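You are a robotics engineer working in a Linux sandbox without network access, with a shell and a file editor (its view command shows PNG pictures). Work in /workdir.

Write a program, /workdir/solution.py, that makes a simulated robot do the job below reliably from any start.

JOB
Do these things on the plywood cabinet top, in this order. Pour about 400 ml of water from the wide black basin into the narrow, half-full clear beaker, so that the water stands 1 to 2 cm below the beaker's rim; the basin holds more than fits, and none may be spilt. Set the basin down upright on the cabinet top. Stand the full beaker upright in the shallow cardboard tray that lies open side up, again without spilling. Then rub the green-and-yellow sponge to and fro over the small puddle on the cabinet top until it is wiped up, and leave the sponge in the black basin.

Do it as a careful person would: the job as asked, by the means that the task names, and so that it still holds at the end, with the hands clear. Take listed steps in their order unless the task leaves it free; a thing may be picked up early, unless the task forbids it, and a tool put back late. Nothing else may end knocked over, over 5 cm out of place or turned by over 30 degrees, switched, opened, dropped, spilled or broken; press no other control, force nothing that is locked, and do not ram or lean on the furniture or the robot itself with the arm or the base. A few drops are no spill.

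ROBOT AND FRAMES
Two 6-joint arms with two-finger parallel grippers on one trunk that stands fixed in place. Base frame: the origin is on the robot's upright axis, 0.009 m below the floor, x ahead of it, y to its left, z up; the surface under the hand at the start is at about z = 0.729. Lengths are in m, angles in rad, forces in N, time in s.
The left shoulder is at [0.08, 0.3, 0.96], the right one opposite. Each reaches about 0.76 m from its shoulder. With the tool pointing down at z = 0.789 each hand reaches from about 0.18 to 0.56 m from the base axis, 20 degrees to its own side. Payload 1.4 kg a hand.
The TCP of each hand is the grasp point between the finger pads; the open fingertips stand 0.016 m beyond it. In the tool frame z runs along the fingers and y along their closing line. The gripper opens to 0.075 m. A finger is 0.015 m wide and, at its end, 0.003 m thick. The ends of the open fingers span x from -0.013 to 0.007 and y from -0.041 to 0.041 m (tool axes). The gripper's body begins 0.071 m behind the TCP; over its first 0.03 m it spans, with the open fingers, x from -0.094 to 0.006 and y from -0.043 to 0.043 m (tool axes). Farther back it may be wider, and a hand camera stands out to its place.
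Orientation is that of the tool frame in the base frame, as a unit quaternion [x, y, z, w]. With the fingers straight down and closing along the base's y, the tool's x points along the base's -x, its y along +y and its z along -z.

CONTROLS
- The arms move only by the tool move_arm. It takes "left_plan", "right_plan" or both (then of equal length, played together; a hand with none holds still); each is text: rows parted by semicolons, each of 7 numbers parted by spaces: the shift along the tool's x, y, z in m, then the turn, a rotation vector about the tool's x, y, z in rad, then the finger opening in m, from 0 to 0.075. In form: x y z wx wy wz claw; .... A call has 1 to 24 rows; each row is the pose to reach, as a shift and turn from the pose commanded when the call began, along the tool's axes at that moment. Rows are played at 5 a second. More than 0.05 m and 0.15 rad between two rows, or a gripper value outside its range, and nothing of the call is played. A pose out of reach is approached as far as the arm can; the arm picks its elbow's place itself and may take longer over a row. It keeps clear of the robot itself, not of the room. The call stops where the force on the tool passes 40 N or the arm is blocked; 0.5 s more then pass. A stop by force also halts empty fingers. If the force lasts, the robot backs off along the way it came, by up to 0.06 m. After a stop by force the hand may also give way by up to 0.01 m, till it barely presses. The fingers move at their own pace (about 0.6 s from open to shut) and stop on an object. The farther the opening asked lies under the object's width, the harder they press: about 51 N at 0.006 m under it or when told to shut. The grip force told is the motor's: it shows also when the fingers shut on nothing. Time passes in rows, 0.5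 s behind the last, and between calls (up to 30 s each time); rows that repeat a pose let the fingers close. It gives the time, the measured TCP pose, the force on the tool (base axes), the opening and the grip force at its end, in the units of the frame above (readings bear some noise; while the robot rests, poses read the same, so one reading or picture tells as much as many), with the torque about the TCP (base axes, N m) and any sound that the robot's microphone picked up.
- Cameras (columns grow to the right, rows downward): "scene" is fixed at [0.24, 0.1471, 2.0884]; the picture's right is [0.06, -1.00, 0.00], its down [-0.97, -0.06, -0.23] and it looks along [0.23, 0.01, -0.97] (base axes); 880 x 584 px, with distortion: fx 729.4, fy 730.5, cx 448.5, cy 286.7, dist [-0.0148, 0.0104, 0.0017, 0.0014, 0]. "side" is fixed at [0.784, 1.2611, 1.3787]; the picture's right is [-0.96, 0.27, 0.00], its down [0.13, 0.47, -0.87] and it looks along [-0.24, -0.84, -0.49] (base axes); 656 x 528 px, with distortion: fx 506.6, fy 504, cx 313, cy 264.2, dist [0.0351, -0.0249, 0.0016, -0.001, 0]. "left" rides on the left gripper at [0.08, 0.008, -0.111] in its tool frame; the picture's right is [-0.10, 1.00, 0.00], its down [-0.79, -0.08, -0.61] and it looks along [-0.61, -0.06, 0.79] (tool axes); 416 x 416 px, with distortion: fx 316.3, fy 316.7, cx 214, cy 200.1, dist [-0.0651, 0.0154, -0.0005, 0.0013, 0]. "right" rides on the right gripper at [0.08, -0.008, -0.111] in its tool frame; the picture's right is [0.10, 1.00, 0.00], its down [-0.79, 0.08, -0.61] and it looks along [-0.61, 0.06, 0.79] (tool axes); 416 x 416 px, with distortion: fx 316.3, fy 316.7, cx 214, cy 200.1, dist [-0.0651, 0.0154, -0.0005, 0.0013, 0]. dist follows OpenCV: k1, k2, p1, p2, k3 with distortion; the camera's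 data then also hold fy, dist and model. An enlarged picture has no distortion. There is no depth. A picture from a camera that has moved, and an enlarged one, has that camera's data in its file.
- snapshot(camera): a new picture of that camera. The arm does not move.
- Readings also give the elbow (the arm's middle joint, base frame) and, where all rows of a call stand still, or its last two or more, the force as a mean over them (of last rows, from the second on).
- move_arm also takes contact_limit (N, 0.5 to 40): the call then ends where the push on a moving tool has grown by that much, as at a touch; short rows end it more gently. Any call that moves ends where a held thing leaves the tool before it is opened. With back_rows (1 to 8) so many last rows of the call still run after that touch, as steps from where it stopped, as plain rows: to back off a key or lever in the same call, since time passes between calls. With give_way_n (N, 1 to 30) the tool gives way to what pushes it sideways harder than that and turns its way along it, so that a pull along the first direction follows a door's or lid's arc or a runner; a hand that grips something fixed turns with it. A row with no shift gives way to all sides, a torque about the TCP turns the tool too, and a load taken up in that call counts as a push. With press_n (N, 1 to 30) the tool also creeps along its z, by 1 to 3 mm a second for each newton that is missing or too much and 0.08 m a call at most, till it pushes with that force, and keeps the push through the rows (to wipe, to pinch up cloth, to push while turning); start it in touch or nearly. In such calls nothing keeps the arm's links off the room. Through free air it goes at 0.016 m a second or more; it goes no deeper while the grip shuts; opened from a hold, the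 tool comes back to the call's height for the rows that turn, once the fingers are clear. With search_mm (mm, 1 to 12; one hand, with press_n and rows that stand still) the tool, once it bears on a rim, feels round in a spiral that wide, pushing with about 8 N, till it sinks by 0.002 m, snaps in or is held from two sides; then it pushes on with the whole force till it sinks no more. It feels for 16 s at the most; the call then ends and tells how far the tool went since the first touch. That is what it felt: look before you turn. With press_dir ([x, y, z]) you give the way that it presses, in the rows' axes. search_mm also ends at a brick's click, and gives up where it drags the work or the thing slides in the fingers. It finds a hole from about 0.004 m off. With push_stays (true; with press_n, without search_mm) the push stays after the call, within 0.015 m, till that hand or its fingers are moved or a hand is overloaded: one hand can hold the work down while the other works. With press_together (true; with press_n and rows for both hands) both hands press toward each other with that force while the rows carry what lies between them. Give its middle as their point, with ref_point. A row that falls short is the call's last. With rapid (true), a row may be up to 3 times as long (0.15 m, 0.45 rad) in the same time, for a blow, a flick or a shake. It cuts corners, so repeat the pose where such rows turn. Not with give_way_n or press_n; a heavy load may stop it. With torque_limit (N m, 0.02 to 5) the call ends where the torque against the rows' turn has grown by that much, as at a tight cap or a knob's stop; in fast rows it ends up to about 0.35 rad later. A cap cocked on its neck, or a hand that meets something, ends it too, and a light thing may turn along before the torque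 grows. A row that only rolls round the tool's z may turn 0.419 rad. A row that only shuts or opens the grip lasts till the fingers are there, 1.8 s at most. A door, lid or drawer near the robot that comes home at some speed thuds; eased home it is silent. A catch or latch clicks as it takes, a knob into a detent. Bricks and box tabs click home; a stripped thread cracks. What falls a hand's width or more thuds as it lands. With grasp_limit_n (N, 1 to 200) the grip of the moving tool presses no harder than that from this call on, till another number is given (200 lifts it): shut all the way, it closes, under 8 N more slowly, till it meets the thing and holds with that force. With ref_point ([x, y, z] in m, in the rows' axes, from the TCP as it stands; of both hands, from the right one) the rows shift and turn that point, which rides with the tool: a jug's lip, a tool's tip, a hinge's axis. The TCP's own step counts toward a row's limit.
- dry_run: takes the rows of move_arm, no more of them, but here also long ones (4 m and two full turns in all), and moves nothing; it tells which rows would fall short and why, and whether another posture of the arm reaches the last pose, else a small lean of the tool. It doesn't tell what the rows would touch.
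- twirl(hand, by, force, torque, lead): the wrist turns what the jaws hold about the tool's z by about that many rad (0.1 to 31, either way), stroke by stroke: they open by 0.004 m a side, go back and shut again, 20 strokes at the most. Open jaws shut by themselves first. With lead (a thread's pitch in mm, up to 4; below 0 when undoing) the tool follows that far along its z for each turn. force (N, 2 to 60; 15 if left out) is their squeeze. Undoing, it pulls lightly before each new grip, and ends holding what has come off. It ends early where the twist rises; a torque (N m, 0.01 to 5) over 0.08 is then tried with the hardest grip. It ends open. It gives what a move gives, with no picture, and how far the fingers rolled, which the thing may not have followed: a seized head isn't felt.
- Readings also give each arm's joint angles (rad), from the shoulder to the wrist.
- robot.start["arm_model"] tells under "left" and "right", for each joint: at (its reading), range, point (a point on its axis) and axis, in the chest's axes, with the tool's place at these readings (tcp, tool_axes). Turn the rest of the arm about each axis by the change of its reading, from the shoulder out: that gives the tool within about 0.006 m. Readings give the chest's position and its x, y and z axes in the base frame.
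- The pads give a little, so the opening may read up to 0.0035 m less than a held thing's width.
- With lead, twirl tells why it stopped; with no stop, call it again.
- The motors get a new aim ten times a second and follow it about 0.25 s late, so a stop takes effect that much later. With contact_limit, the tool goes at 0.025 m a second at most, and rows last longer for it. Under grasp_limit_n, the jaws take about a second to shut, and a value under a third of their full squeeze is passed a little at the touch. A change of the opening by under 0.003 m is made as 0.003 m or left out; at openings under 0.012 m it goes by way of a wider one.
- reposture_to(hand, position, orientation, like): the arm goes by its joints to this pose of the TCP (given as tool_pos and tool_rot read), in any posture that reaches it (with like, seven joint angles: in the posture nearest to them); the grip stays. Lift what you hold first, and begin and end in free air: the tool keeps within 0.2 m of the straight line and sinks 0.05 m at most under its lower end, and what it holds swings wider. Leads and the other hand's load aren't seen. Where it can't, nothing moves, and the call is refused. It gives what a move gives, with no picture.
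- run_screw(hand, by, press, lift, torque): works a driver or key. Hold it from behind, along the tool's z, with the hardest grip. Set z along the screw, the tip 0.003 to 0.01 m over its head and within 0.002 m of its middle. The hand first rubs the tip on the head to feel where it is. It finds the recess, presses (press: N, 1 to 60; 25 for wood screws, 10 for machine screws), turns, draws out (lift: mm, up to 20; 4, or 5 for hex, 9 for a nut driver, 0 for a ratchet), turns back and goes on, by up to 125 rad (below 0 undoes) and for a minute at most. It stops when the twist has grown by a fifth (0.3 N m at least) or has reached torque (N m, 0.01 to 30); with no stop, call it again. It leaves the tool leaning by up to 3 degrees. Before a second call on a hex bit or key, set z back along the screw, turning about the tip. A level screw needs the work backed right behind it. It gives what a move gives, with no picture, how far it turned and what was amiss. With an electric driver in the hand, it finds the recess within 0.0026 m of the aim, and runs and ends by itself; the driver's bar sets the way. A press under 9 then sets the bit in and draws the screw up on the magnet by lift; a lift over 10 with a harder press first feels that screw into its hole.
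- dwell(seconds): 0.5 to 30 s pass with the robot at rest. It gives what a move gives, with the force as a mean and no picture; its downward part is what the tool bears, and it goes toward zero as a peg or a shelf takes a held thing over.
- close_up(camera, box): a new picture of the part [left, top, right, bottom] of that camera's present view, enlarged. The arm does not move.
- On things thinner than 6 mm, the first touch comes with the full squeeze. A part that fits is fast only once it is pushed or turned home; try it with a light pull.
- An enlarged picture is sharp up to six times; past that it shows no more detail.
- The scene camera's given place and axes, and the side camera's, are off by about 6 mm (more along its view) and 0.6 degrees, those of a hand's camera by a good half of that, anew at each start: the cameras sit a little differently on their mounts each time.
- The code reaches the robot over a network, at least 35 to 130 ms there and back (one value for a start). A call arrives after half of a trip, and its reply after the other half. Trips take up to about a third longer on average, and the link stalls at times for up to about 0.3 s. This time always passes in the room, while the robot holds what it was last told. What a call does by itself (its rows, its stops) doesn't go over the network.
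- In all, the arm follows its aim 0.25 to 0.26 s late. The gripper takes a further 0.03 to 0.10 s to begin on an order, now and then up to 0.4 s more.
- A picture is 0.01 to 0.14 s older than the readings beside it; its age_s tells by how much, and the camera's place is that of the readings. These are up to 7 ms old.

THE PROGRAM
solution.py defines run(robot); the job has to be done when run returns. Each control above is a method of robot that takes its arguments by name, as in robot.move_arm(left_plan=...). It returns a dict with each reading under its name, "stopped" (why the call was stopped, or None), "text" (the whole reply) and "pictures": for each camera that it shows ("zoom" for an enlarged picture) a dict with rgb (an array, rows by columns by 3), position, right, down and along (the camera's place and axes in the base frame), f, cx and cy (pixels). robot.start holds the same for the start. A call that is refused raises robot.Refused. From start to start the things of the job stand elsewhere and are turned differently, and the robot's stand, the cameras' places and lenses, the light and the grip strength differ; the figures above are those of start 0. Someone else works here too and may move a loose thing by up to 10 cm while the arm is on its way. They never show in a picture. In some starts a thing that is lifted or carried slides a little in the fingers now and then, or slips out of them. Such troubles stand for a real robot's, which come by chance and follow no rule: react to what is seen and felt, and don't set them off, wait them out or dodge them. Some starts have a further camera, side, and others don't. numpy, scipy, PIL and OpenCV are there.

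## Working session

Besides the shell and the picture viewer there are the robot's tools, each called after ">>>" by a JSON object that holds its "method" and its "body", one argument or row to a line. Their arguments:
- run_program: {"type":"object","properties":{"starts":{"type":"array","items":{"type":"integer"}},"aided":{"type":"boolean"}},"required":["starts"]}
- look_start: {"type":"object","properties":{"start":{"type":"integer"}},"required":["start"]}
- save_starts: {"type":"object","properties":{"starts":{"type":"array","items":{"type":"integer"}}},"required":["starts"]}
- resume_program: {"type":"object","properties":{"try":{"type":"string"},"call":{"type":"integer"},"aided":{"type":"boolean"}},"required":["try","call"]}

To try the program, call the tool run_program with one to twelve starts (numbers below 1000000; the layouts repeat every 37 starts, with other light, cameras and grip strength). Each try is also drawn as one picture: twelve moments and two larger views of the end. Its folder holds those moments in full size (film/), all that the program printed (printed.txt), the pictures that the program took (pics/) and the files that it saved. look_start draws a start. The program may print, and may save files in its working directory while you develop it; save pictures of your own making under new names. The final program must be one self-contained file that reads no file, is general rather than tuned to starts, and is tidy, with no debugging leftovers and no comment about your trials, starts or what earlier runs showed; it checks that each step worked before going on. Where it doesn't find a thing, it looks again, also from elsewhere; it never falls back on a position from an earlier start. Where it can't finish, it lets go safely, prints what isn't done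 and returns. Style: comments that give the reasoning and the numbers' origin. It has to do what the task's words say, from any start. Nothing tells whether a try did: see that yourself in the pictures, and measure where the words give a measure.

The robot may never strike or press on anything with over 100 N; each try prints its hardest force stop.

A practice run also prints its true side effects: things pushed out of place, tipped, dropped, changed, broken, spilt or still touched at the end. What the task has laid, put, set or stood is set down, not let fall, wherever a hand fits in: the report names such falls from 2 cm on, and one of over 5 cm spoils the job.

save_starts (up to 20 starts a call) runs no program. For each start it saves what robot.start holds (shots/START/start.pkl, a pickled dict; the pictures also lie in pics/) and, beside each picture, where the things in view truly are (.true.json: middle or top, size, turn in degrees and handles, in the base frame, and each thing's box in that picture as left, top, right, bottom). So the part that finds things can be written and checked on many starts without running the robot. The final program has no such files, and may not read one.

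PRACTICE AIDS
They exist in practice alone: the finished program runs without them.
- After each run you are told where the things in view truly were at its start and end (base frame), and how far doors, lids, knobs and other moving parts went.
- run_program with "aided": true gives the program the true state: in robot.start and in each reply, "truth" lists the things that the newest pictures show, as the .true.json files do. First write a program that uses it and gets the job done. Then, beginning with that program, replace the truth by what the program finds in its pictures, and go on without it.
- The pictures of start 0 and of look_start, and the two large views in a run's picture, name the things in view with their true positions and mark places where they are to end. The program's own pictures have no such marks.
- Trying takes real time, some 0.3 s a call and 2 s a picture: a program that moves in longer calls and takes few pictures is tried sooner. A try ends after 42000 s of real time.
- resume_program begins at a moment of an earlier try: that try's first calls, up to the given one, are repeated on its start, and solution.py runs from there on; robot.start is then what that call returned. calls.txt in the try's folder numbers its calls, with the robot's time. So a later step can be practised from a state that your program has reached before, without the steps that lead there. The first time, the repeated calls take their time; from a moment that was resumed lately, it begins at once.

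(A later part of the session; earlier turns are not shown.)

```bash
cd /workdir/dev; cat src/30_calib.py src/40_vessel.py
```

```text
# --------------------------------------------------------------- calibration

# All that either arm can reach on the cabinet, with a border.
WORK_LOW, WORK_HIGH = np.array([0.18, -0.66]), np.array([1.04, 0.48])
# Middle of the last 4 mm of the open fingers' outline, in the tool frame.
FINGERTIPS = np.array([[0.004, -0.0400, 0.0135], [0.004, 0.0400, 0.0135]])
# Places over the cabinet (for the left arm) with pitch, lean and roll in degrees: each shows
# the top to the hand camera, and together they work every joint.
SURVEY_POSES = (((0.42, 0.19, 0.97), 8, 0, 0), ((0.53, 0.21, 0.98), 22, -15, 65),
                ((0.60, 0.13, 1.00), 45, 25, 95), ((0.50, -0.02, 0.98), 30, -20, -70),
                ((0.42, 0.03, 0.96), 14, 20, -35))


class Overview:
    """Pictures that together cover the work area, taken with the arms out of the way."""

    def __init__(self, rig, by_hand=False):
        self.top = rig.top
        for arm in rig.arms.values():
            arm.park()
        if by_hand:
            self.tiles = [view for arm in rig.arms.values() for view, _ in survey(rig, arm)]
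            return
        corners = [[x, y, rig.top] for x in (WORK_LOW[0], WORK_HIGH[0])
                   for y in (WORK_LOW[1], WORK_HIGH[1])]
        left, top, right, bottom = rig.box_round("scene", corners)
        u, v = (left + right) / 2, (top + bottom) / 2
        self.tiles = [rig.look("scene", box=[a, b, c, d])
                      for a, c in ((left, u + 6), (u - 6, right))
                      for b, d in ((top, v + 6), (v - 6, bottom))]

    def flatten(self, grid, z):
        image = np.zeros(grid.xy.shape[:2] + (3,), np.float32)
        seen = np.zeros(grid.xy.shape[:2], bool)
        for tile in self.tiles:
            part, shown = tile.flatten(grid, z)
            image[shown], seen = part[shown], seen | shown
        return image, seen


def survey(rig, arm):
    """The hand camera's pictures of the top, each with the joint angles as read."""
    found = []
    for place, pitch, lean, roll in SURVEY_POSES:
        place = np.array(place) * [1, arm.sign, 1]
        arm.travel(pose(place, tool_axes(arm.bearing(place), pitch * DEG,
                                         lean * DEG * arm.sign, roll * DEG * arm.sign)))
        found.append((rig.look(arm.side), arm.joints(arm.told())))
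    arm.park()
    return found


def grain(image, seen):
    """Fine detail of the bright surfaces, whatever the light; dark things are masked out."""
    level = np.log(image + 20) @ np.float32([0.2, 0.3, 0.5])
    bright = image.mean(-1)
    mask = cv2.erode(np.uint8(seen & (bright > 0.5 * np.percentile(bright[seen], 80))), disc(2))
    fine, coarse = (blur(level * mask, s) / (blur(mask, s) + 1e-6) for s in (1, 3))
    return np.tanh((fine - coarse) * mask / 0.02), mask


def peak_shift(before, peak, after):
    """Where a parabola through three samples has its top."""
    return 0.5 * (before - after) / np.minimum(before + after - 2 * peak, -1e-9)


def match_grain(view, pattern, grid, z):
    """Pairs of a hand camera's rays and the spots of the mapped top that they meet."""
    half = 14
    flat = np.array([[grid.step, 0, grid.low[0]], [0, grid.step, grid.low[1]], [0, 0, z], [0, 0, 1]])
    cell_to_pixel = view.K @ inv(view.pose)[:3] @ flat
    cells = grid.cell(grid.xy)
    offset = grid.at_height(z) - view.pose[:3, 3]
    steep = (norm(offset, axis=-1) < 2.25 * -offset[..., 2]) & (offset @ view.pose[:3, 2] > 0)
    # The first search covers 6 degrees of error; each fit straightens the next one's patches.
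    for search, tolerance in ((40, 4.0), (10, 1.5), (3, 0.6)):
        pixels = cv2.perspectiveTransform(cells, cell_to_pixel)
        detail, mask = grain(view.sample(pixels), view.shows(pixels) & steep)
        edge, pairs = half + search, []
        usable = cv2.blur(np.float32(mask), (2 * half + 1,) * 2)[edge:-edge:10, edge:-edge:10] > 0.8
        for i, j in np.argwhere(usable) * 10 + edge:
            fit = cv2.matchTemplate(pattern[i - edge:i + edge + 1, j - edge:j + edge + 1],
                                    detail[i - half:i + half + 1, j - half:j + half + 1],
                                    cv2.TM_CCOEFF_NORMED)
            a, b = np.unravel_index(fit.argmax(), fit.shape)
            if fit[a, b] > 0.5 and 0 < a < 2 * search and 0 < b < 2 * search:
                pairs.append([i, j, i + a - search + peak_shift(*fit[a - 1:a + 2, b]),
                              j + b - search + peak_shift(*fit[a, b - 1:b + 2])])
        if len(pairs) < 30:
            return None
        here, there = np.float32(pairs)[:, :2].copy(), np.float32(pairs)[:, 2:].copy()
        H, agree = cv2.findHomography(here, there, cv2.RANSAC, tolerance)
        if H is None or agree.sum() < 30:
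            return None
        cell_to_pixel = cell_to_pixel @ inv(H)
    there = there[agree.ravel() > 0].astype(float)
    there = there[np.linspace(0, len(there) - 1, 30).astype(int)]
    pixels = cv2.perspectiveTransform(there[None], cell_to_pixel)[0]
    return view.rays(pixels), np.c_[grid.place(there), np.full(len(there), z)]


def fingertip_rays(views, mount):
    """The fingers are what stays dark in all of a hand's pictures."""
    gray = np.max([blur(view.rgb.mean(-1), 0.6) for view in views], 0)
    expected = apply(inv(mount), FINGERTIPS) @ views[0].K.T
    tips = []
    for u, v in (expected[:, :2] / expected[:, 2:] - 40).astype(int):
        patch = cv2.resize(gray[v:v + 80, u:u + 80], None, fx=4, fy=4, interpolation=cv2.INTER_CUBIC)
        parts, _ = ndimage.label(patch < (np.percentile(patch, 1) + np.median(patch)) / 2)
        if not parts[-1].any():
            return None
        rows, columns = np.nonzero(parts == np.bincount(parts[-1])[1:].argmax() + 1)
        end = rows < rows.min() + 32
        tips.append([u + (columns[end].mean() - 1.5) / 4, v + (rows[end].mean() - 1.5) / 4])
    return views[0].rays(tips)


def calibrate(rig):
    """Bring both arms, three cameras and the cabinet top into one frame.

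    The hands lie up to 6 degrees off their readings, too much for a full beaker. The plywood's
    grain, seen by the scene camera and from several poses of each hand, gives the joint offsets,
    the cameras' true places and the top's height in one least-squares fit.
    """
    grid = Grid(WORK_LOW, WORK_HIGH, 0.0015)
    pattern, _ = grain(*Overview(rig).flatten(grid, rig.top))
    sights, tips = [], {}
    homes = {arm: arm.home for arm in (rig.right, rig.left)}
    for arm in homes:
        views, angles = zip(*survey(rig, arm))
        for view, q in zip(views, angles):
            pairs = match_grain(view, pattern, grid, rig.top)
            if pairs:
                sights.append((arm, q, pairs[0], apply(inv(rig.scene_pose), pairs[1])))
        if sum(sight[0] is arm for sight in sights) < 2:
            raise Trouble(f"the {arm.side} camera doesn't make out the cabinet top")
        tips[arm] = fingertip_rays(views, arm.mount)

    # Unknowns, in units of the errors that the robot's description gives: the scene camera, the
    # top's height, and for each arm its joint offsets, its camera's seat and the few millimetres
    # by which the TCP is off in the start pose.
    arm_spread = ([0.006, 0.012, 0.012, 0.06, 0.04, 0.05] + 3 * [0.004] + [0.003, 0.003, 0.005]
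                  + 3 * [0.002])
    spread = np.array(3 * [0.008] + [0.005, 0.005, 0.01] + [0.015] + 2 * arm_spread)

    def unpack(scaled):
        x, found = scaled * spread, {}
        for (arm, home), part in zip(homes.items(), x[7:].reshape(2, -1)):
            shift = part[12:] + (arm.forward(home) - arm.forward(home + part[:6]))[:3, 3]
            found[arm] = part[:6], shift, arm.mount @ small_pose(part[6:])
        return rig.scene_pose @ small_pose(x), rig.top + x[6], found

    def misfit(scaled):
        scene, top, found = unpack(scaled)
        errors = [0.3 * scaled]
        for arm, q, hand_rays, scene_rays in sights:
            offsets, shift, mount = found[arm]
            camera = pose(shift) @ arm.forward(q + offsets) @ mount
            gap = hit_level(camera, hand_rays, top) - hit_level(scene, scene_rays, top)
            errors.append(gap[:, :2].ravel() / 0.01)
        for arm, rays in tips.items():
            if rays is not None:
                seen = hit_level(found[arm][2], rays, FINGERTIPS[0, 2])
                errors.append((seen - FINGERTIPS)[:, :2].ravel() / 0.002)
        return np.concatenate(errors)

    fit = least_squares(misfit, np.zeros(len(spread)), loss="soft_l1")
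    DBG('calib', locals())
    rig.scene_pose, rig.top, found = unpack(fit.x)
    for arm, (offsets, shift, mount) in found.items():
        q = arm.joints(arm.command)
        arm.offsets, arm.shift, arm.mount = offsets, shift, mount
        arm.shoulder = arm.shoulder + shift
        arm.command, arm.aim = arm.forward(q), arm.forward(q + offsets)


# ------------------------------------------------------------------- vessels

class Vessel:
    """A round, thin-walled vessel. Its frame sits in the middle of its foot, z up its axis."""

    def __init__(self, name, height, radii, grasp, weight, levels):
        self.name, self.height = name, height
        self.foot, neck, self.rim = radii       # outside: at the foot, atop the wall, of the rim
        self.grasp = grasp                      # the wall's radius and lean 3 cm under the rim
        self.weight = weight                    # empty, in N
        self.levels = levels                    # between these the water may stand
        self.slope = np.arctan2(neck - self.foot, height)
        # Its inside as cubes of 4 mm, to reckon volumes and centres of mass at any tilt.
        across = np.arange(-0.086, 0.09, 0.004)
        cubes = np.stack(np.meshgrid(across, across, np.arange(WALL + 0.002, height, 0.004)), -1)
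        self.cubes = cubes[norm(cubes[..., :2], axis=-1) < self.inner(cubes[..., 2])]
        # What stays below the lowest point of the rim, tilt by tilt.
        self.tilts = np.arange(0, 84, 2) * DEG
        ups = np.array([-np.sin(self.tilts), 0 * self.tilts, np.cos(self.tilts)])
        below = ([self.inner(height), 0, height] - self.cubes) @ ups
        self.kept = CUBE_LITRES * np.clip(below / 0.004 + 0.5, 0, 1).sum(0)

    def inner(self, height):
        return self.foot - WALL + height * np.tan(self.slope)

    def litres_at(self, level):
        return 1000 * np.pi * self.inner((level + WALL) / 2) ** 2 * (level - WALL)

    def litres_kept(self, tilt):
        return np.interp(tilt, self.tilts, self.kept)

    def brim_tilt(self, litres):
        """The tilt at which so much water reaches the lip."""
        return np.interp(-litres, -self.kept, self.tilts)

    def load(self, place, litres):
        """Weight times (x, y, z, 1) of its centre of mass, in the vessel's frame."""
        lowest = np.argsort(self.cubes @ place[2, :3])[:max(int(litres / CUBE_LITRES), 1)]
        return (9.8 * litres * np.r_[self.cubes[lowest].mean(0), 1]
                + self.weight * np.array([0, 0, 0.4 * self.height, 1]))

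    def gap(self, place, balls, hollow=False):
        """Least distance from these balls to the vessel, taken as solid, or to its wall alone."""
        local = apply(inv(place), balls[:, :3])
        radius = np.interp(local[:, 2], [0, self.height], [self.foot, self.rim])
        out = norm(local[:, :2], axis=1) - radius
        if hollow:
            out = np.abs(out + WALL) - WALL
        over = np.abs(local[:, 2] - self.height / 2) - self.height / 2
        distance = np.where((out > 0) & (over > 0), np.hypot(out, over), np.maximum(out, over))
        return (distance - balls[:, 3]).min()

    def outline(self, place, border=0.0):
        """Points round its foot and its rim."""
        return apply(place, np.r_[ring(self.foot + border, -border),
                                  ring(self.rim + border, self.height + border)])

    def contour(self, place, view):
        """The closed line on the vessel, in its own frame, that the view sees as its outline."""
        points = np.concatenate([ring(r, z, 72) for r, z in (
            (self.foot - 0.005, 0), (self.foot + 0.001, 0.008), (self.rim, self.height))])
        pixels = view.project(apply(place, points))
        hull = cv2.convexHull(np.float32(pixels), returnPoints=False).ravel()
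        hull = np.r_[hull, hull[0]]
        length = np.r_[0, np.cumsum(norm(np.diff(pixels[hull], axis=0), axis=1))]
        even = np.linspace(0, length[-1], 100, endpoint=False)
        return np.stack([np.interp(even, length, axis) for axis in points[hull].T], -1)

    def balls(self, place):
        return np.c_[self.outline(place), np.zeros(72)]

    def pinch(self, pitch, way):
        """The tool's pose in the vessel's frame when it pinches the wall on the side `way` of y.

        Both vessels are wider than the gripper opens. The fingers lie flat on the wall, pitched
        forward for reach, and go as deep as the gripper's body (0.071 m behind the TCP) lets
        them, since the water's weight levers them apart. The TCP lies ahead of the wall's apex,
        so that the part of the slanting fingers that is under the rim is centred on it.
        """
        depth = min(0.071 * np.cos(pitch) - 0.006 * np.sin(pitch) - 0.012, 0.032)
        radius, lean = self.grasp[0], rx(-way * self.grasp[1])
        tcp = [0, way * radius, self.height - 0.03] + lean @ [0.014 * np.tan(pitch), 0, 0.03 - depth]
        return pose(tcp, lean @ ry(-pitch) @ FINGERS_DOWN)


# Sizes are read off enlarged pictures of the two; the weights are those of so much plastic.
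WALL = 0.003
CUBE_LITRES = 1000 * 0.004 ** 3
BASIN = Vessel("basin", 0.107, (0.0655, 0.0805, 0.0855), (0.074, 12 * DEG), 1.1, (0.012, 0.085))
BEAKER = Vessel("beaker", 0.140, (0.0495, 0.056, 0.056), (0.0525, 1 * DEG), 0.9, (0.055, 0.135))
TRAY_HALF, TRAY_WALL, TRAY_FLOOR = np.array([0.106, 0.15]), 0.037, 0.004
SPONGE = np.array([0.09, 0.06, 0.032])
```

```bash
cd /workdir/dev; cat src/50_see.py
```

```text
# -------------------------------------------------------------------- seeing

class Edges:
    """Where the edges of a picture lie and which way they run, whatever their contrast."""

    def __init__(self, view, near, size=0.0007):
        """`size` is the blur in metres at the distance of the point `near`."""
        sigma = max(size * view.scale(near), 1.0)
        v, u = np.gradient(blur(np.log(view.rgb + 30.0), sigma), axis=(0, 1))
        uu, vv, uv = (u * u).sum(-1), (v * v).sum(-1), (u * v).sum(-1)
        energy = uu + vv + 1e-12
        strongest = cv2.dilate(energy, disc(2 * sigma)) + 3 * np.percentile(energy, 40)
        self.view = view
        self.field = np.dstack([vv - uu, -2 * uv]) / np.sqrt(energy * strongest)[..., None]

    def support(self, curves):
        """For each of some like, closed curves: how much of what is in view runs along an edge."""
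        pixels = self.view.project(curves)
        shown = self.view.shows(pixels[0]) & ~hidden(self.view.pose[:3, 3], curves[0], self.view.balls)
        u, v = np.moveaxis(np.roll(pixels, -1, 1) - np.roll(pixels, 1, 1), -1, 0)
        field = cv2.remap(self.field, np.float32(np.clip(pixels, -9, 1e4)), None, cv2.INTER_LINEAR)
        along = (field[..., 0] * (u * u - v * v) + field[..., 1] * 2 * u * v) / (u * u + v * v + 1e-9)
        return np.maximum(along, 0) @ shown / max(shown.sum(), len(shown) / 4)


def search(score, start, spread, rounds=8):
    """Maximise a score by drawing samples ever closer round the best ones."""
    random = np.random.default_rng(0)
    best = np.array([start], float)
    samples = start + random.uniform(-1, 1, (900, len(start))) * spread
    for _ in range(rounds):
        samples = np.r_[best, samples]
        scores = score(samples)
        best = samples[np.argsort(-scores)[:24]]
        a, b, c = random.integers(0, [6, 24, 24], (250, 3)).T
        samples = best[a] + random.uniform(0.1, 0.8, (250, 1)) * (best[b] - best[c])
    return best[0], scores.max()


def rings(middles, radii):
    """Level circles, one for each middle."""
    return middles[:, None] + np.reshape(radii, (-1, 1, 1)) * ring(1.0, count=72)


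def fit_rim(edges, vessel, place, spread):
    """The vessel's place, shifted by up to `spread` till its rim lies on edges; and how well."""
    radii = [vessel.rim, vessel.rim - WALL] if vessel is BEAKER else [vessel.rim]
    rims = [apply(place, ring(radius, vessel.height, 72)) for radius in radii]
    shift, support = search(lambda shifts: np.mean([edges.support(rim + shifts[:, None])
                                                    for rim in rims], 0), np.zeros(3), spread)
    return pose(shift) @ place, support


def fit_level(edges, vessel, place, low, high):
    """The height over the vessel's foot at which the water meets its wall; and how clearly."""
    levels = np.arange(low, high, 0.00025)
    support = edges.support(rings(apply(place, levels[:, None] * UP), vessel.inner(levels)))
    DBG('level', locals())
    return levels[support.argmax()], support.max()


def fit_held(views, vessel, place, pivot):
    """A held vessel's true place: the expected one, turned about the grip and slid a little.

    `pivot` is the grip in the vessel's frame. A slide round the wall changes nothing on a round
    vessel, which leaves three turns and two shifts.
    """
    spread = np.array([12 * DEG, 16 * DEG, 16 * DEG, 0.006, 0.014])
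    rims = [ring(vessel.rim, vessel.height, 72)] if vessel is BEAKER else []    # seen through it

    def moved(changes):
        T = np.tile(np.eye(4), (len(changes), 1, 1))
        T[:, :3, :3], T[:, 1:3, 3] = Rotation.from_rotvec(changes[:, :3]).as_matrix(), changes[:, 3:]
        return place @ pose(pivot) @ T @ pose(-pivot)

    def score(changes):
        T = moved(changes).transpose(0, 2, 1)
        supports = [edges.support(line @ T[:, :3, :3] + T[:, 3:, :3]) for edges, line in lines]
        return np.mean(supports, 0) - 0.04 * ((changes / spread) ** 2).sum(1)    # small is likelier

    change = np.zeros(5)
    for size, reach in ((0.005, 1.0), (0.002, 0.4), (0.0007, 0.15)):
        guess = moved(change[None])[0]
        lines = [(edges, line) for edges in [Edges(view, guess[:3, 3], size) for view in views]
                 for line in [vessel.contour(guess, edges.view)] + rims]
        change, support = search(score, change, reach * spread, rounds=16)
    return moved(change[None])[0], support


class Map:
    """The scene camera's pictures laid flat at some height, in colours relative to plywood."""

    def __init__(self, overview, height, step=0.002):
        self.grid, self.z = Grid(WORK_LOW, WORK_HIGH, step), overview.top + height
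        image, self.seen = overview.flatten(self.grid, self.z)
        # Brightness, then red against blue, then pink against green, weighted so that pale and
        # dark grain give the same.
        tones = np.log(blur(image, 1.0) + 10) @ np.float32(
            [[1 / 3, 1, 1], [1 / 3, 0, -1.45], [1 / 3, -1, 0.45]])
        # Of the brighter half of the area, the plywood is the warmer part.
        sample = tones[self.seen]
        sample = sample[sample[:, 0] > np.median(sample[:, 0])]
        sample = sample[sample[:, 1] > np.percentile(sample[:, 1], 40)]
        self.light, self.warm, self.pink = np.moveaxis(tones - np.median(sample, 0), -1, 0)

    def mean(self, image, inner, outer):
        """For each cell, the image's mean over a ring round it."""
        radius = norm(Grid.around([0, 0], (outer // self.grid.step + 1) * self.grid.step + 1e-9,
                                  self.grid.step).xy, axis=-1)
        kernel = np.float32((radius >= inner) & (radius <= outer))
        return cv2.filter2D(np.float32(image * self.seen), -1, kernel / kernel.sum(),
                            borderType=cv2.BORDER_CONSTANT)

    def plywood(self):
        """The bare top, wet or dry: the largest stretch in the colours of the wood."""
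        light, warm, pink = (blur(tone, 1.5) for tone in (self.light, self.warm, self.pink))
        wood = (self.seen & (light > -0.45) & (warm > -0.075) & (warm < 0.2)
                & (pink > -0.04) & (pink < 0.009 + 0.1 * np.maximum(warm, 0)))
        wood = cv2.morphologyEx(cv2.medianBlur(np.uint8(wood), 5), cv2.MORPH_OPEN, disc(4))
        parts, _ = ndimage.label(wood)
        largest = parts == np.bincount(parts.ravel(), minlength=2)[1:].argmax() + 1
        return cv2.morphologyEx(np.uint8(largest), cv2.MORPH_CLOSE, disc(8)) > 0      # knots

    def wet(self):
        """Rises by about 1 under water: it is darker, colder and greener, a shadow only darker."""
        return -(3 * self.light + 8 * self.warm + 42 * self.pink)

    def hull(self, points):
        """The cells within the convex hull of these points."""
        corners = cv2.convexHull(np.int32(np.round(self.grid.cell(points))[:, ::-1]))
        return cv2.fillConvexPoly(np.zeros(self.seen.shape, np.uint8), corners, 1) > 0

    def behind(self, camera, points):
        """The cells that a thing with these corners hides from the camera."""
        return self.hull(hit_level(camera, apply(inv(camera), points), self.z))

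    def depth_in(self, mask):
        """How far each cell lies inside the mask, in metres; negative outside."""
        distance = ndimage.distance_transform_edt
        return (distance(mask) - distance(~mask)) * self.grid.step

    def peak(self, score):
        return self.grid.place(np.unravel_index(score.argmax(), score.shape)), score.max()


def ramp(value, zero, one):
    return np.clip((value - zero) / (one - zero), 0, 1)


def spot_basin(overview):
    """A black ring of the basin's size on a bright ground; and how well it fits (1 at best)."""
    flat = Map(overview, BASIN.height)
    dark, bright = ramp(flat.light, -0.7, -1.2), ramp(flat.light, -0.9, -0.5)
    return flat.peak(flat.mean(dark, BASIN.rim - 0.01, BASIN.rim)
                     + flat.mean(bright, BASIN.rim, BASIN.rim + 0.015) - 1)


def spot_beaker(overview, level):
    """The water in the beaker shows as a pale disc, colder and greener than what is round it."""
    flat = Map(overview, level)
    water = (ramp(blur(flat.pink, 1.5), -0.015, -0.035) * ramp(flat.pink, -0.2, -0.12)
             * ramp(flat.warm, -0.04, -0.09) * ramp(flat.light, -0.7, -0.5)
             * ramp(flat.light, 0.1, 0.0))
    radius = BEAKER.inner(level)
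    return flat.peak(flat.mean(water, 0, radius) - flat.mean(water, radius, radius + 0.015))


def spot_tray(overview):
    """The open tray's place. Its unbleached inside is pinker than plywood and other cardboard."""
    flat = Map(overview, TRAY_WALL, step=0.004)
    card = (ramp(flat.pink, 0.004, 0.014) * ramp(flat.pink, 0.09, 0.06)
            * ramp(np.abs(flat.warm + 0.03), 0.11, 0.07) * ramp(flat.light, -0.8, -0.5))
    offsets, found = Grid.around([0, 0], 0.22 + 1e-9, flat.grid.step).at_height(0), []
    for angle in np.arange(0, 180, 2) * DEG:
        out = (np.abs(offsets @ rz(angle))[..., :2] - TRAY_HALF - 0.004).max(-1)
        inside, border = out < 0, (out >= 0) & (out < 0.02)
        kernel = np.float32(inside / inside.sum() - 0.5 * border / border.sum())
        middle, fit = flat.peak(cv2.filter2D(np.float32(card * flat.seen), -1, kernel,
                                             borderType=cv2.BORDER_CONSTANT))
        found.append((pose([*middle, overview.top + TRAY_FLOOR], rz(angle)), fit))
    return max(found, key=lambda entry: entry[1])


def green(image):
    level = np.log(image + 10)
    return level[..., 1] - np.maximum(level[..., 0], level[..., 2] + 0.1) > 0.1


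def spot_sponge(source, grid, top):
    """The sponge's place on the top (x along it), from its green face; None if there is none."""
    image, seen = source.flatten(grid, top + SPONGE[2] - 0.002)
    mask = cv2.morphologyEx(np.uint8(green(blur(image, 1.0)) & seen), cv2.MORPH_OPEN, disc(2))
    for outline in cv2.findContours(mask, cv2.RETR_EXTERNAL, cv2.CHAIN_APPROX_NONE)[0]:
        points = np.float32(grid.place(outline[:, 0, ::-1]))
        middle, size, angle = cv2.minAreaRect(points)
        if (np.abs(np.sort(size)[::-1] - SPONGE[:2]).max() < 0.009
                and cv2.contourArea(points) > 0.85 * size[0] * size[1]):
            return pose([*middle, top], rz((angle + 90 * (size[1] > size[0])) * DEG))
    return None


def closed_edge(flat, bare, middle):
    """The outline round `middle` along which the wood turns brighter; and how much of it does."""
    radii = np.arange(0.01, 0.085, 0.0015)
    points = middle + (ring(1.0, count=72)[:, None] * radii[:, None])[..., :2]
    tone = flat.grid.value(flat.light + 0.6 * flat.warm, points)       # the grain cancels in this
    step = ramp(ndimage.convolve1d(tone, [1, 0, 0, 0, -1], mode="nearest"), 0.015, 0.06)
    step = np.where(flat.grid.value(bare, points) > 0.5, step, 0.25)       # out of sight
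    total = np.tile(step, (2, 1))       # twice round, so that the path closes
    for ray in range(1, len(total)):
        total[ray] += ndimage.maximum_filter1d(total[ray - 1], 5)
    path = [total[-1].argmax()]
    for row in total[-2::-1]:
        low = max(path[-1] - 2, 0)
        path.append(low + row[low:path[-1] + 3].argmax())
    rays, path = np.arange(36, 108) % 72, path[::-1][36:108]
    return points[rays, path], step[rays, path].mean()


def spot_puddle(flat, bare):
    """The outline of the likeliest puddle on the bare top; and how clear it is (about 1).

    Stains in the wood have much the same colour, but no sharp outline.
    """
    inner, outer = (flat.mean(flat.wet() * bare, *span) / (flat.mean(bare, *span) + 1e-3)
                    for span in ((0, 0.035), (0.06, 0.09)))
    score, found = (inner - outer) * (flat.mean(bare, 0, 0.035) > 0.7), []
    for _ in range(5):
        middle, contrast = flat.peak(score)
        outline, sharp = closed_edge(flat, bare, middle)
        found.append((outline, min(contrast, 1) * sharp ** 2))
        score[norm(flat.grid.xy - middle, axis=-1) < 0.06] = 0
    DBG('puddle', locals())
    return max(found, key=lambda entry: entry[1])


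def still_wet(before, after, outline):
    """The spots in or near the puddle's outline that are wet now, by the change of the picture."""
    corners = np.int32(np.round(before.grid.cell(outline))[:, ::-1])
    puddle = cv2.fillPoly(np.zeros(before.seen.shape, np.uint8), [corners], 1) > 0
    depth = before.depth_in(puddle)
    near = (depth > -0.05) & (before.depth_in(before.plywood() & after.plywood()) > 0.012)
    change = after.wet() - before.wet()
    change -= np.median(change[near & (depth < -0.008)])
    wet = np.uint8(near & (blur(change + puddle, 1.5) > 0.65))
    DBG('wet', locals())
    return before.grid.xy[cv2.morphologyEx(wet, cv2.MORPH_OPEN, disc(3)) > 0]
```

```bash
cd /workdir/dev; cat src/60_hold.py; cat wrap.py dbg.py
```

```text
# ------------------------------------------------------------------ carrying

PINCH_OPEN = 0.045


def clearance(balls, others):
    return (norm(balls[:, None, :3] - others[:, :3], axis=-1) - balls[:, 3:] - others[:, 3]).min()


def merit(margin, gap, enough=0.02):
    """Rates a plan by its joint margin and clearance, each up to plenty; below 0 it won't do."""
    margin, gap = min((margin - 0.03) / 0.25, 1), min(gap / enough, 1)
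    return min(margin, gap) * 2 if min(margin, gap) < 0 else np.sqrt(margin * gap)


def best_of(rated, what):
    score, plan = max(rated, key=lambda entry: entry[0], default=(-1, None))
    DBG('best', locals())
    if score < 0:
        raise Trouble(f"there is no way to {what}")
    return plan


class Hold:
    """A vessel pinched by its wall. Its moves are given as places of the vessel."""

    def __init__(self, arm, vessel, place, grip, litres):
        self.arm, self.vessel, self.origin = arm, vessel, place
        self.grip, self.litres = grip, litres
        self.retreat = []       # places by which to get back over the origin

    def aim(self):
        return self.arm.aim @ inv(self.grip)

    def now(self):
        return self.arm.now() @ inv(self.grip)

    def firm(self):
        """The wall reads as 4 to 6 mm, empty fingers as 0."""
        return 0.0012 < self.arm.read("opening") < 0.015

    def play(self, places, litres=None):
        litres = [self.litres] * len(places) if litres is None else litres
        loads = [inv(self.grip) @ self.vessel.load(*state) for state in zip(places, litres)]
        stop = self.arm.play([place @ self.grip for place in places], load=loads)
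        self.litres = litres[-1]
        if not self.firm():
            raise Trouble(f"the {self.vessel.name} has slipped out of the fingers")
        if stop:
            raise Trouble(f"the arm with the {self.vessel.name} was stopped: {stop}")

    def move(self, *goals):
        """Each leg starts and ends softly, at about 0.1 m/s^2: the water leans by half a degree."""
        for goal in goals:
            start = self.aim()
            sweep = norm(self.vessel.outline(goal) - self.vessel.outline(start), axis=1).max()
            rows = int(np.clip(5 * np.pi * np.sqrt(sweep / 0.2), 3, 24))
            shares = (1 - np.cos(np.pi * np.arange(1, rows + 1) / rows)) / 2
            self.play([blend(start, goal, share) for share in shares])

    def shift_weight(self, place, load):
        """Between the top and the arm, over 1.6 s, so that the vessel neither swings nor drags."""
        start, goal = self.arm.aim, place @ self.grip
        self.arm.play([blend(start, goal, share) for share in np.linspace(0, 1, 9)[1:]], load=load)

    def lift(self, height):
        self.shift_weight(raised(self.origin, 0.004),
                          inv(self.grip) @ self.vessel.load(self.origin, self.litres))
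        self.move(raised(self.origin, height))

    def measure(self, *cameras):
        """See how the vessel really lies in the fingers. Returns how far its outline was off."""
        expected, tool = self.now(), self.arm.now()
        views = [self.arm.rig.look(name, self.vessel.outline(expected, 0.03)) for name in cameras]
        place, support = fit_held(views, self.vessel, expected, self.grip[:3, 3])
        DBG('held', locals())
        if support < 0.3:
            return 0.0
        self.grip = inv(place) @ tool
        return norm(self.vessel.outline(place) - self.vessel.outline(expected), axis=1).max()

    def go_to(self, place, *cameras):
        """Bring the vessel to a place, and correct by sight for any slide in the fingers."""
        self.move(place)
        for _ in range(3):
            slid = self.measure(*cameras)
            self.move(place)
            if slid < 0.006:
                break
        self.arm.settle(1)

    def set_down(self, place):
        """Lower it till it stands, hand its weight over, and draw the fingers out upward."""
        arm = self.arm
        self.move(raised(place, 0.004), raised(place, -0.002))
        self.shift_weight(raised(place, -0.004), np.zeros(4))
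        DBG('down', locals())
        arm.relax()
        arm.grip(0.014)
        arm.grip(PINCH_OPEN)
        arm.move(raised(arm.aim, 0.08), step=0.015, ease=True)


# ------------------------------------------------------------------- pouring

# Water that leaves the lip slowly clings to the outer wall and runs down past the beaker. So the
# basin is tipped briskly and back again, and the depth of each such dip sets the amount.
DIP_RATE, BACK_RATE, DIP_ROWS, SHY_OF_BRIM = 2.4 * DEG, 4 * DEG, 3, 8 * DEG
# Flow over a round lip grows with the square of the head, and so of the litres above the lip.
WEIR = 3.5


def pouring_place(beaker, way, lip, tilt, back=0.0):
    """The basin, tilted toward the azimuth `way`, with the point `lip` of its rim lowest.

    That point lies just past the beaker's middle (or `back` from there), as low as leaves 8 mm
    between the basin's wall and the beaker's rim.
    """
    inside, lean = BEAKER.rim + 0.004, tilt + BASIN.slope
    over = min((inside * np.cos(lean) + 0.004) / np.sin(lean), BASIN.height * np.cos(lean) + 0.012)
    return (pose(beaker[:3, 3], rz(way))
            @ pose([inside - BEAKER.rim - back, 0, BEAKER.height + over + back / 2], ry(tilt))
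            @ pose([-BASIN.rim, 0, -BASIN.height], rz(-lip)))


def beside(beaker, way, lip):
    """The basin upright, a hand's width from the beaker, turned as for pouring."""
    return pose(beaker[:3, 3] - 0.19 * heading(way) + 0.09 * UP, rz(way - lip))


def drain(litres, tilts):
    """The litres in the basin after each row of 0.2 s."""
    left = []
    for start, end in zip(tilts[:-1], tilts[1:]):
        for tilt in np.linspace(start, end, 11)[1:]:
            litres -= 0.02 * WEIR * max(litres - BASIN.litres_kept(tilt), 0) ** 2
        left.append(litres)
    return left


def plan_dip(litres, wanted, start):
    """The tilts, row by row from `start` on, that pour the wanted litres."""
    end = BASIN.brim_tilt(litres - wanted) - SHY_OF_BRIM
    for deepest in np.arange(end + SHY_OF_BRIM, 84 * DEG, 0.1 * DEG):
        tilts = np.r_[np.linspace(start, deepest, int((deepest - start) / DIP_RATE) + 2),
                      [deepest] * (DIP_ROWS - 1),
                      np.linspace(deepest, end, int((deepest - end) / BACK_RATE) + 2)]
        if litres - drain(litres, tilts)[-1] >= wanted:
            return tilts
    raise Trouble("the basin holds too little water")


# ---- development wrapper: logs every call
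import pickle as _pk, traceback as _tb
np.set_printoptions(suppress=True, linewidth=220, precision=4)
_OUT = []
def say(*a):
    _OUT.append('[%d %.0fs] ' % (_Proxy.n, _Proxy.clock) + ' '.join(str(np.round(x, 4)) if isinstance(x, (float, np.floating)) else str(x) for x in a))
def DBG(tag, v):
    f = globals().get('_dbg_' + tag)
    if f: f(v)
def truth(name):
    for t in _Proxy.truth or []:
        if name in t['name']: return t
class _Proxy:
    n = 0; clock = 0; truth = None
    def __init__(s, robot):
        s._r = robot; s.start = robot.start; s.Refused = robot.Refused
        _Proxy.n = 0; _Proxy.truth = robot.start.get('truth')
        s.log = [('start', {}, s._pack(robot.start))]
    def _pack(s, r):
        r = dict(r)
        r['pictures'] = {c: {k: (cv2.imencode('.png', v)[1] if k == 'rgb' else v) for k, v in p.items()} for c, p in r.get('pictures', {}).items()}
        return r
    def __getattr__(s, name):
        def f(**kw):
            _Proxy.n += 1
            try: r = getattr(s._r, name)(**kw)
            except s.Refused as e:
                s.log.append((name, kw, str(e))); say('REFUSED', name, e); raise
            s.log.append((name, kw, s._pack(r)))
            _Proxy.clock = r.get('clock', _Proxy.clock); _Proxy.truth = r.get('truth')
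            if r.get('stopped'): say('STOPPED', r['stopped'])
            for k in r:
                if 'reach' in k or 'sound' in k or 'heard' in k: say('NOTE', k, r[k])
            return r
        return f
_run = run
def run(robot):
    p = _Proxy(robot); _OUT.clear()
    try: _run(p)
    except BaseException as e:
        say(_tb.format_exc()); print('CRASH', repr(e))
    finally:
        if not getattr(robot, 'is_replay', 0) == 1:
            _pk.dump(p.log, open('log.pkl', 'wb')); open('say.txt', 'w').write('\n'.join(_OUT) + '\n')
def _dbg_calib(v):
    sc, top, found = v['unpack'](v['fit'].x); e = v['fit'].fun[37:37 + 60 * len(v['sights'])] * 10
    say('calib rms', np.sqrt((e.reshape(-1, 60) ** 2).mean(1)).round(1), 'top', top, 'true', (truth('plywood') or {}).get('top'), 'scene', v['fit'].x[:6].round(1))
    for arm, (o, sh, m) in found.items():
        rays = v['tips'][arm]
        say('  ', arm.side, 'dq', np.degrees(o).round(1), 'seat', ((inv(arm.mount) @ m)[:3, 3] * 1e3).round(1), 'tips', rays is not None and (hit_level(arm.mount, rays, 0.0135)[:, :2] * 1e3).round(1).ravel())
def show(arm, tag=''):
    T = arm.now()
    say(tag, 'p', T[:3, 3], 'dp', ((T[:3, 3] - arm.aim[:3, 3]) * 1e3).round(1), 'dr', np.degrees(turn_vector(T[:3, :3] @ arm.aim[:3, :3].T)).round(1), 'F', arm.read('wrist_force'), 'M', arm.read('wrist_torque'), 'o', arm.read('opening'), arm.read('grip_force'), 'lag', np.degrees(arm.joints(arm.command) - arm.joints(arm.told())).round(1))
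def side_look(rig, pts):
    w = View(rig.robot.start['pictures']['side']); p = w.project(pts)
    lo = np.clip(p.min(0), 0, [600, 480]); hi = np.clip(p.max(0), lo + 40, [656, 528])
    rig.call('close_up', camera='side', box=[int(v) for v in (*lo, *hi)])

def mm(x): return (np.asarray(x) * 1e3).round(1)
def terr(name, place, h):
    t = truth(name); return t and ('err', mm(apply(place, h / 2 * UP) - t['centre']), 'tilt', round(np.arccos(min(place[2, 2], 1)) / DEG, 1).item(), t.get('tilt'))
def _dbg_best(v): say('best', v['what'], round(v['score'], 2))
def _dbg_held(v): s = v['self']; say('held', round(v['support'], 2), 'rot', (turn_vector((inv(v['expected']) @ v['place'])[:3, :3]) / DEG).round(1), 'shift', mm((inv(v['place']) @ v['tool'] - s.grip)[:3, 3]), 'lag', mm((s.arm.now() - s.arm.aim)[:3, 3]), 'o', s.arm.read('opening'), terr(s.vessel.name, v['place'], s.vessel.height))
def _dbg_vessel(v): say('found', v['vessel'].name, v['place'][:2, 3], 'fit', round(v['fit'], 2), round(v['support'], 2), 'level', mm(v['level']), round(v['clear'], 2), terr(v['vessel'].name, v['place'], v['vessel'].height))
def _dbg_stands(v): say('stands', v['vessel'].name, v['name'], round(v['support'], 2), mm((v['found'] - v['place'])[:3, 3]))
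def _dbg_read(v): say('level', v['name'], mm(v['level']), round(v['support'], 2), round(v['clear'], 2), mm((v['place'] - v['self'].beaker)[:3, 3]))
def _dbg_tray(v): say('tray', v['place'][:2, 3], round(v['fit'], 2), truth('hollow') and mm(v['place'][:2, 3] - truth('hollow')['top'][:2]))
def _dbg_puddle(v): say('puddle', [(o.mean(0).round(2).tolist(), round(float(s), 2)) for o, s in sorted(v['found'], key=lambda e: -e[1])[:2]])
def lag(arm): T = arm.now(); return 'lag', mm((T - arm.aim)[:3, 3]), (turn_vector(T[:3, :3] @ arm.aim[:3, :3].T) / DEG).round(1), 'o', arm.read('opening'), 'F', arm.read('wrist_force')
def _dbg_at(v): say('at', *lag(v['arm']))
def _dbg_down(v): say('down', *lag(v['arm']))
def _dbg_plan(v): say('plan pitch', round(np.arcsin(v['grip'][0, 2]) / DEG), 'yaws', [round(np.arctan2(v[k][1, 0], v[k][0, 0]) / DEG) for k in ('origin', 'spot')], 'spot', v['spot'][:2, 3], [round(v[k] / DEG) for k in ('way', 'lip') if k in v])
def _dbg_dip(v): say('DIP litres', round(v['guesses'][30], 3), 'wanted', round(v['wanted'], 3), 'poured', round(v['poured'], 3), 'infer', round(v['guesses'][np.argmin(v['misfits'])], 3), 'tilts', (v['tilts'][[0, v['tilts'].argmax(), -1]] / DEG).round(1), len(v['tilts']))

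def _dbg_trouble(v): say('TROUBLE', v['trouble'])
def _dbg_sponge(v): say('sponge', v['sponge'][:2, 3], 'hand-scene', v['seen'] is not None and mm((v['seen'] - v['sponge'])[:2, 3]), truth('sponge') and mm(v['sponge'][:2, 3] - truth('sponge')['centre'][:2]))
def _dbg_left(v): w = v['self'].wet; say('WET cm2', len(w) * 0.0225, w.mean(0) if len(w) else '')
def _dbg_stow(v): say('stow h', mm(v['low'][2, 3] - v['self'].rig.top), 'pitch', round(np.arccos(-v['low'][2, 2]) / DEG), *lag(v['arm']))
def _dbg_wet(v):
    i, j = np.int32(v['before'].grid.cell(v['outline'].mean(0))); w = np.s_[max(i - 70, 0):i + 70, j - 80:j + 80]
    ims = [np.clip(x[w], 0, 1)[::-1, ::-1] * 255 for x in (v['before'].light * 2 + 0.7, v['after'].light * 2 + 0.7, (blur(v['change'] + v['puddle'], 1.5) * 0.6 + 0.3) * v['near'])]
    cv2.imwrite('wet%d.png' % _Proxy.n, np.uint8(np.hstack(ims)))
```

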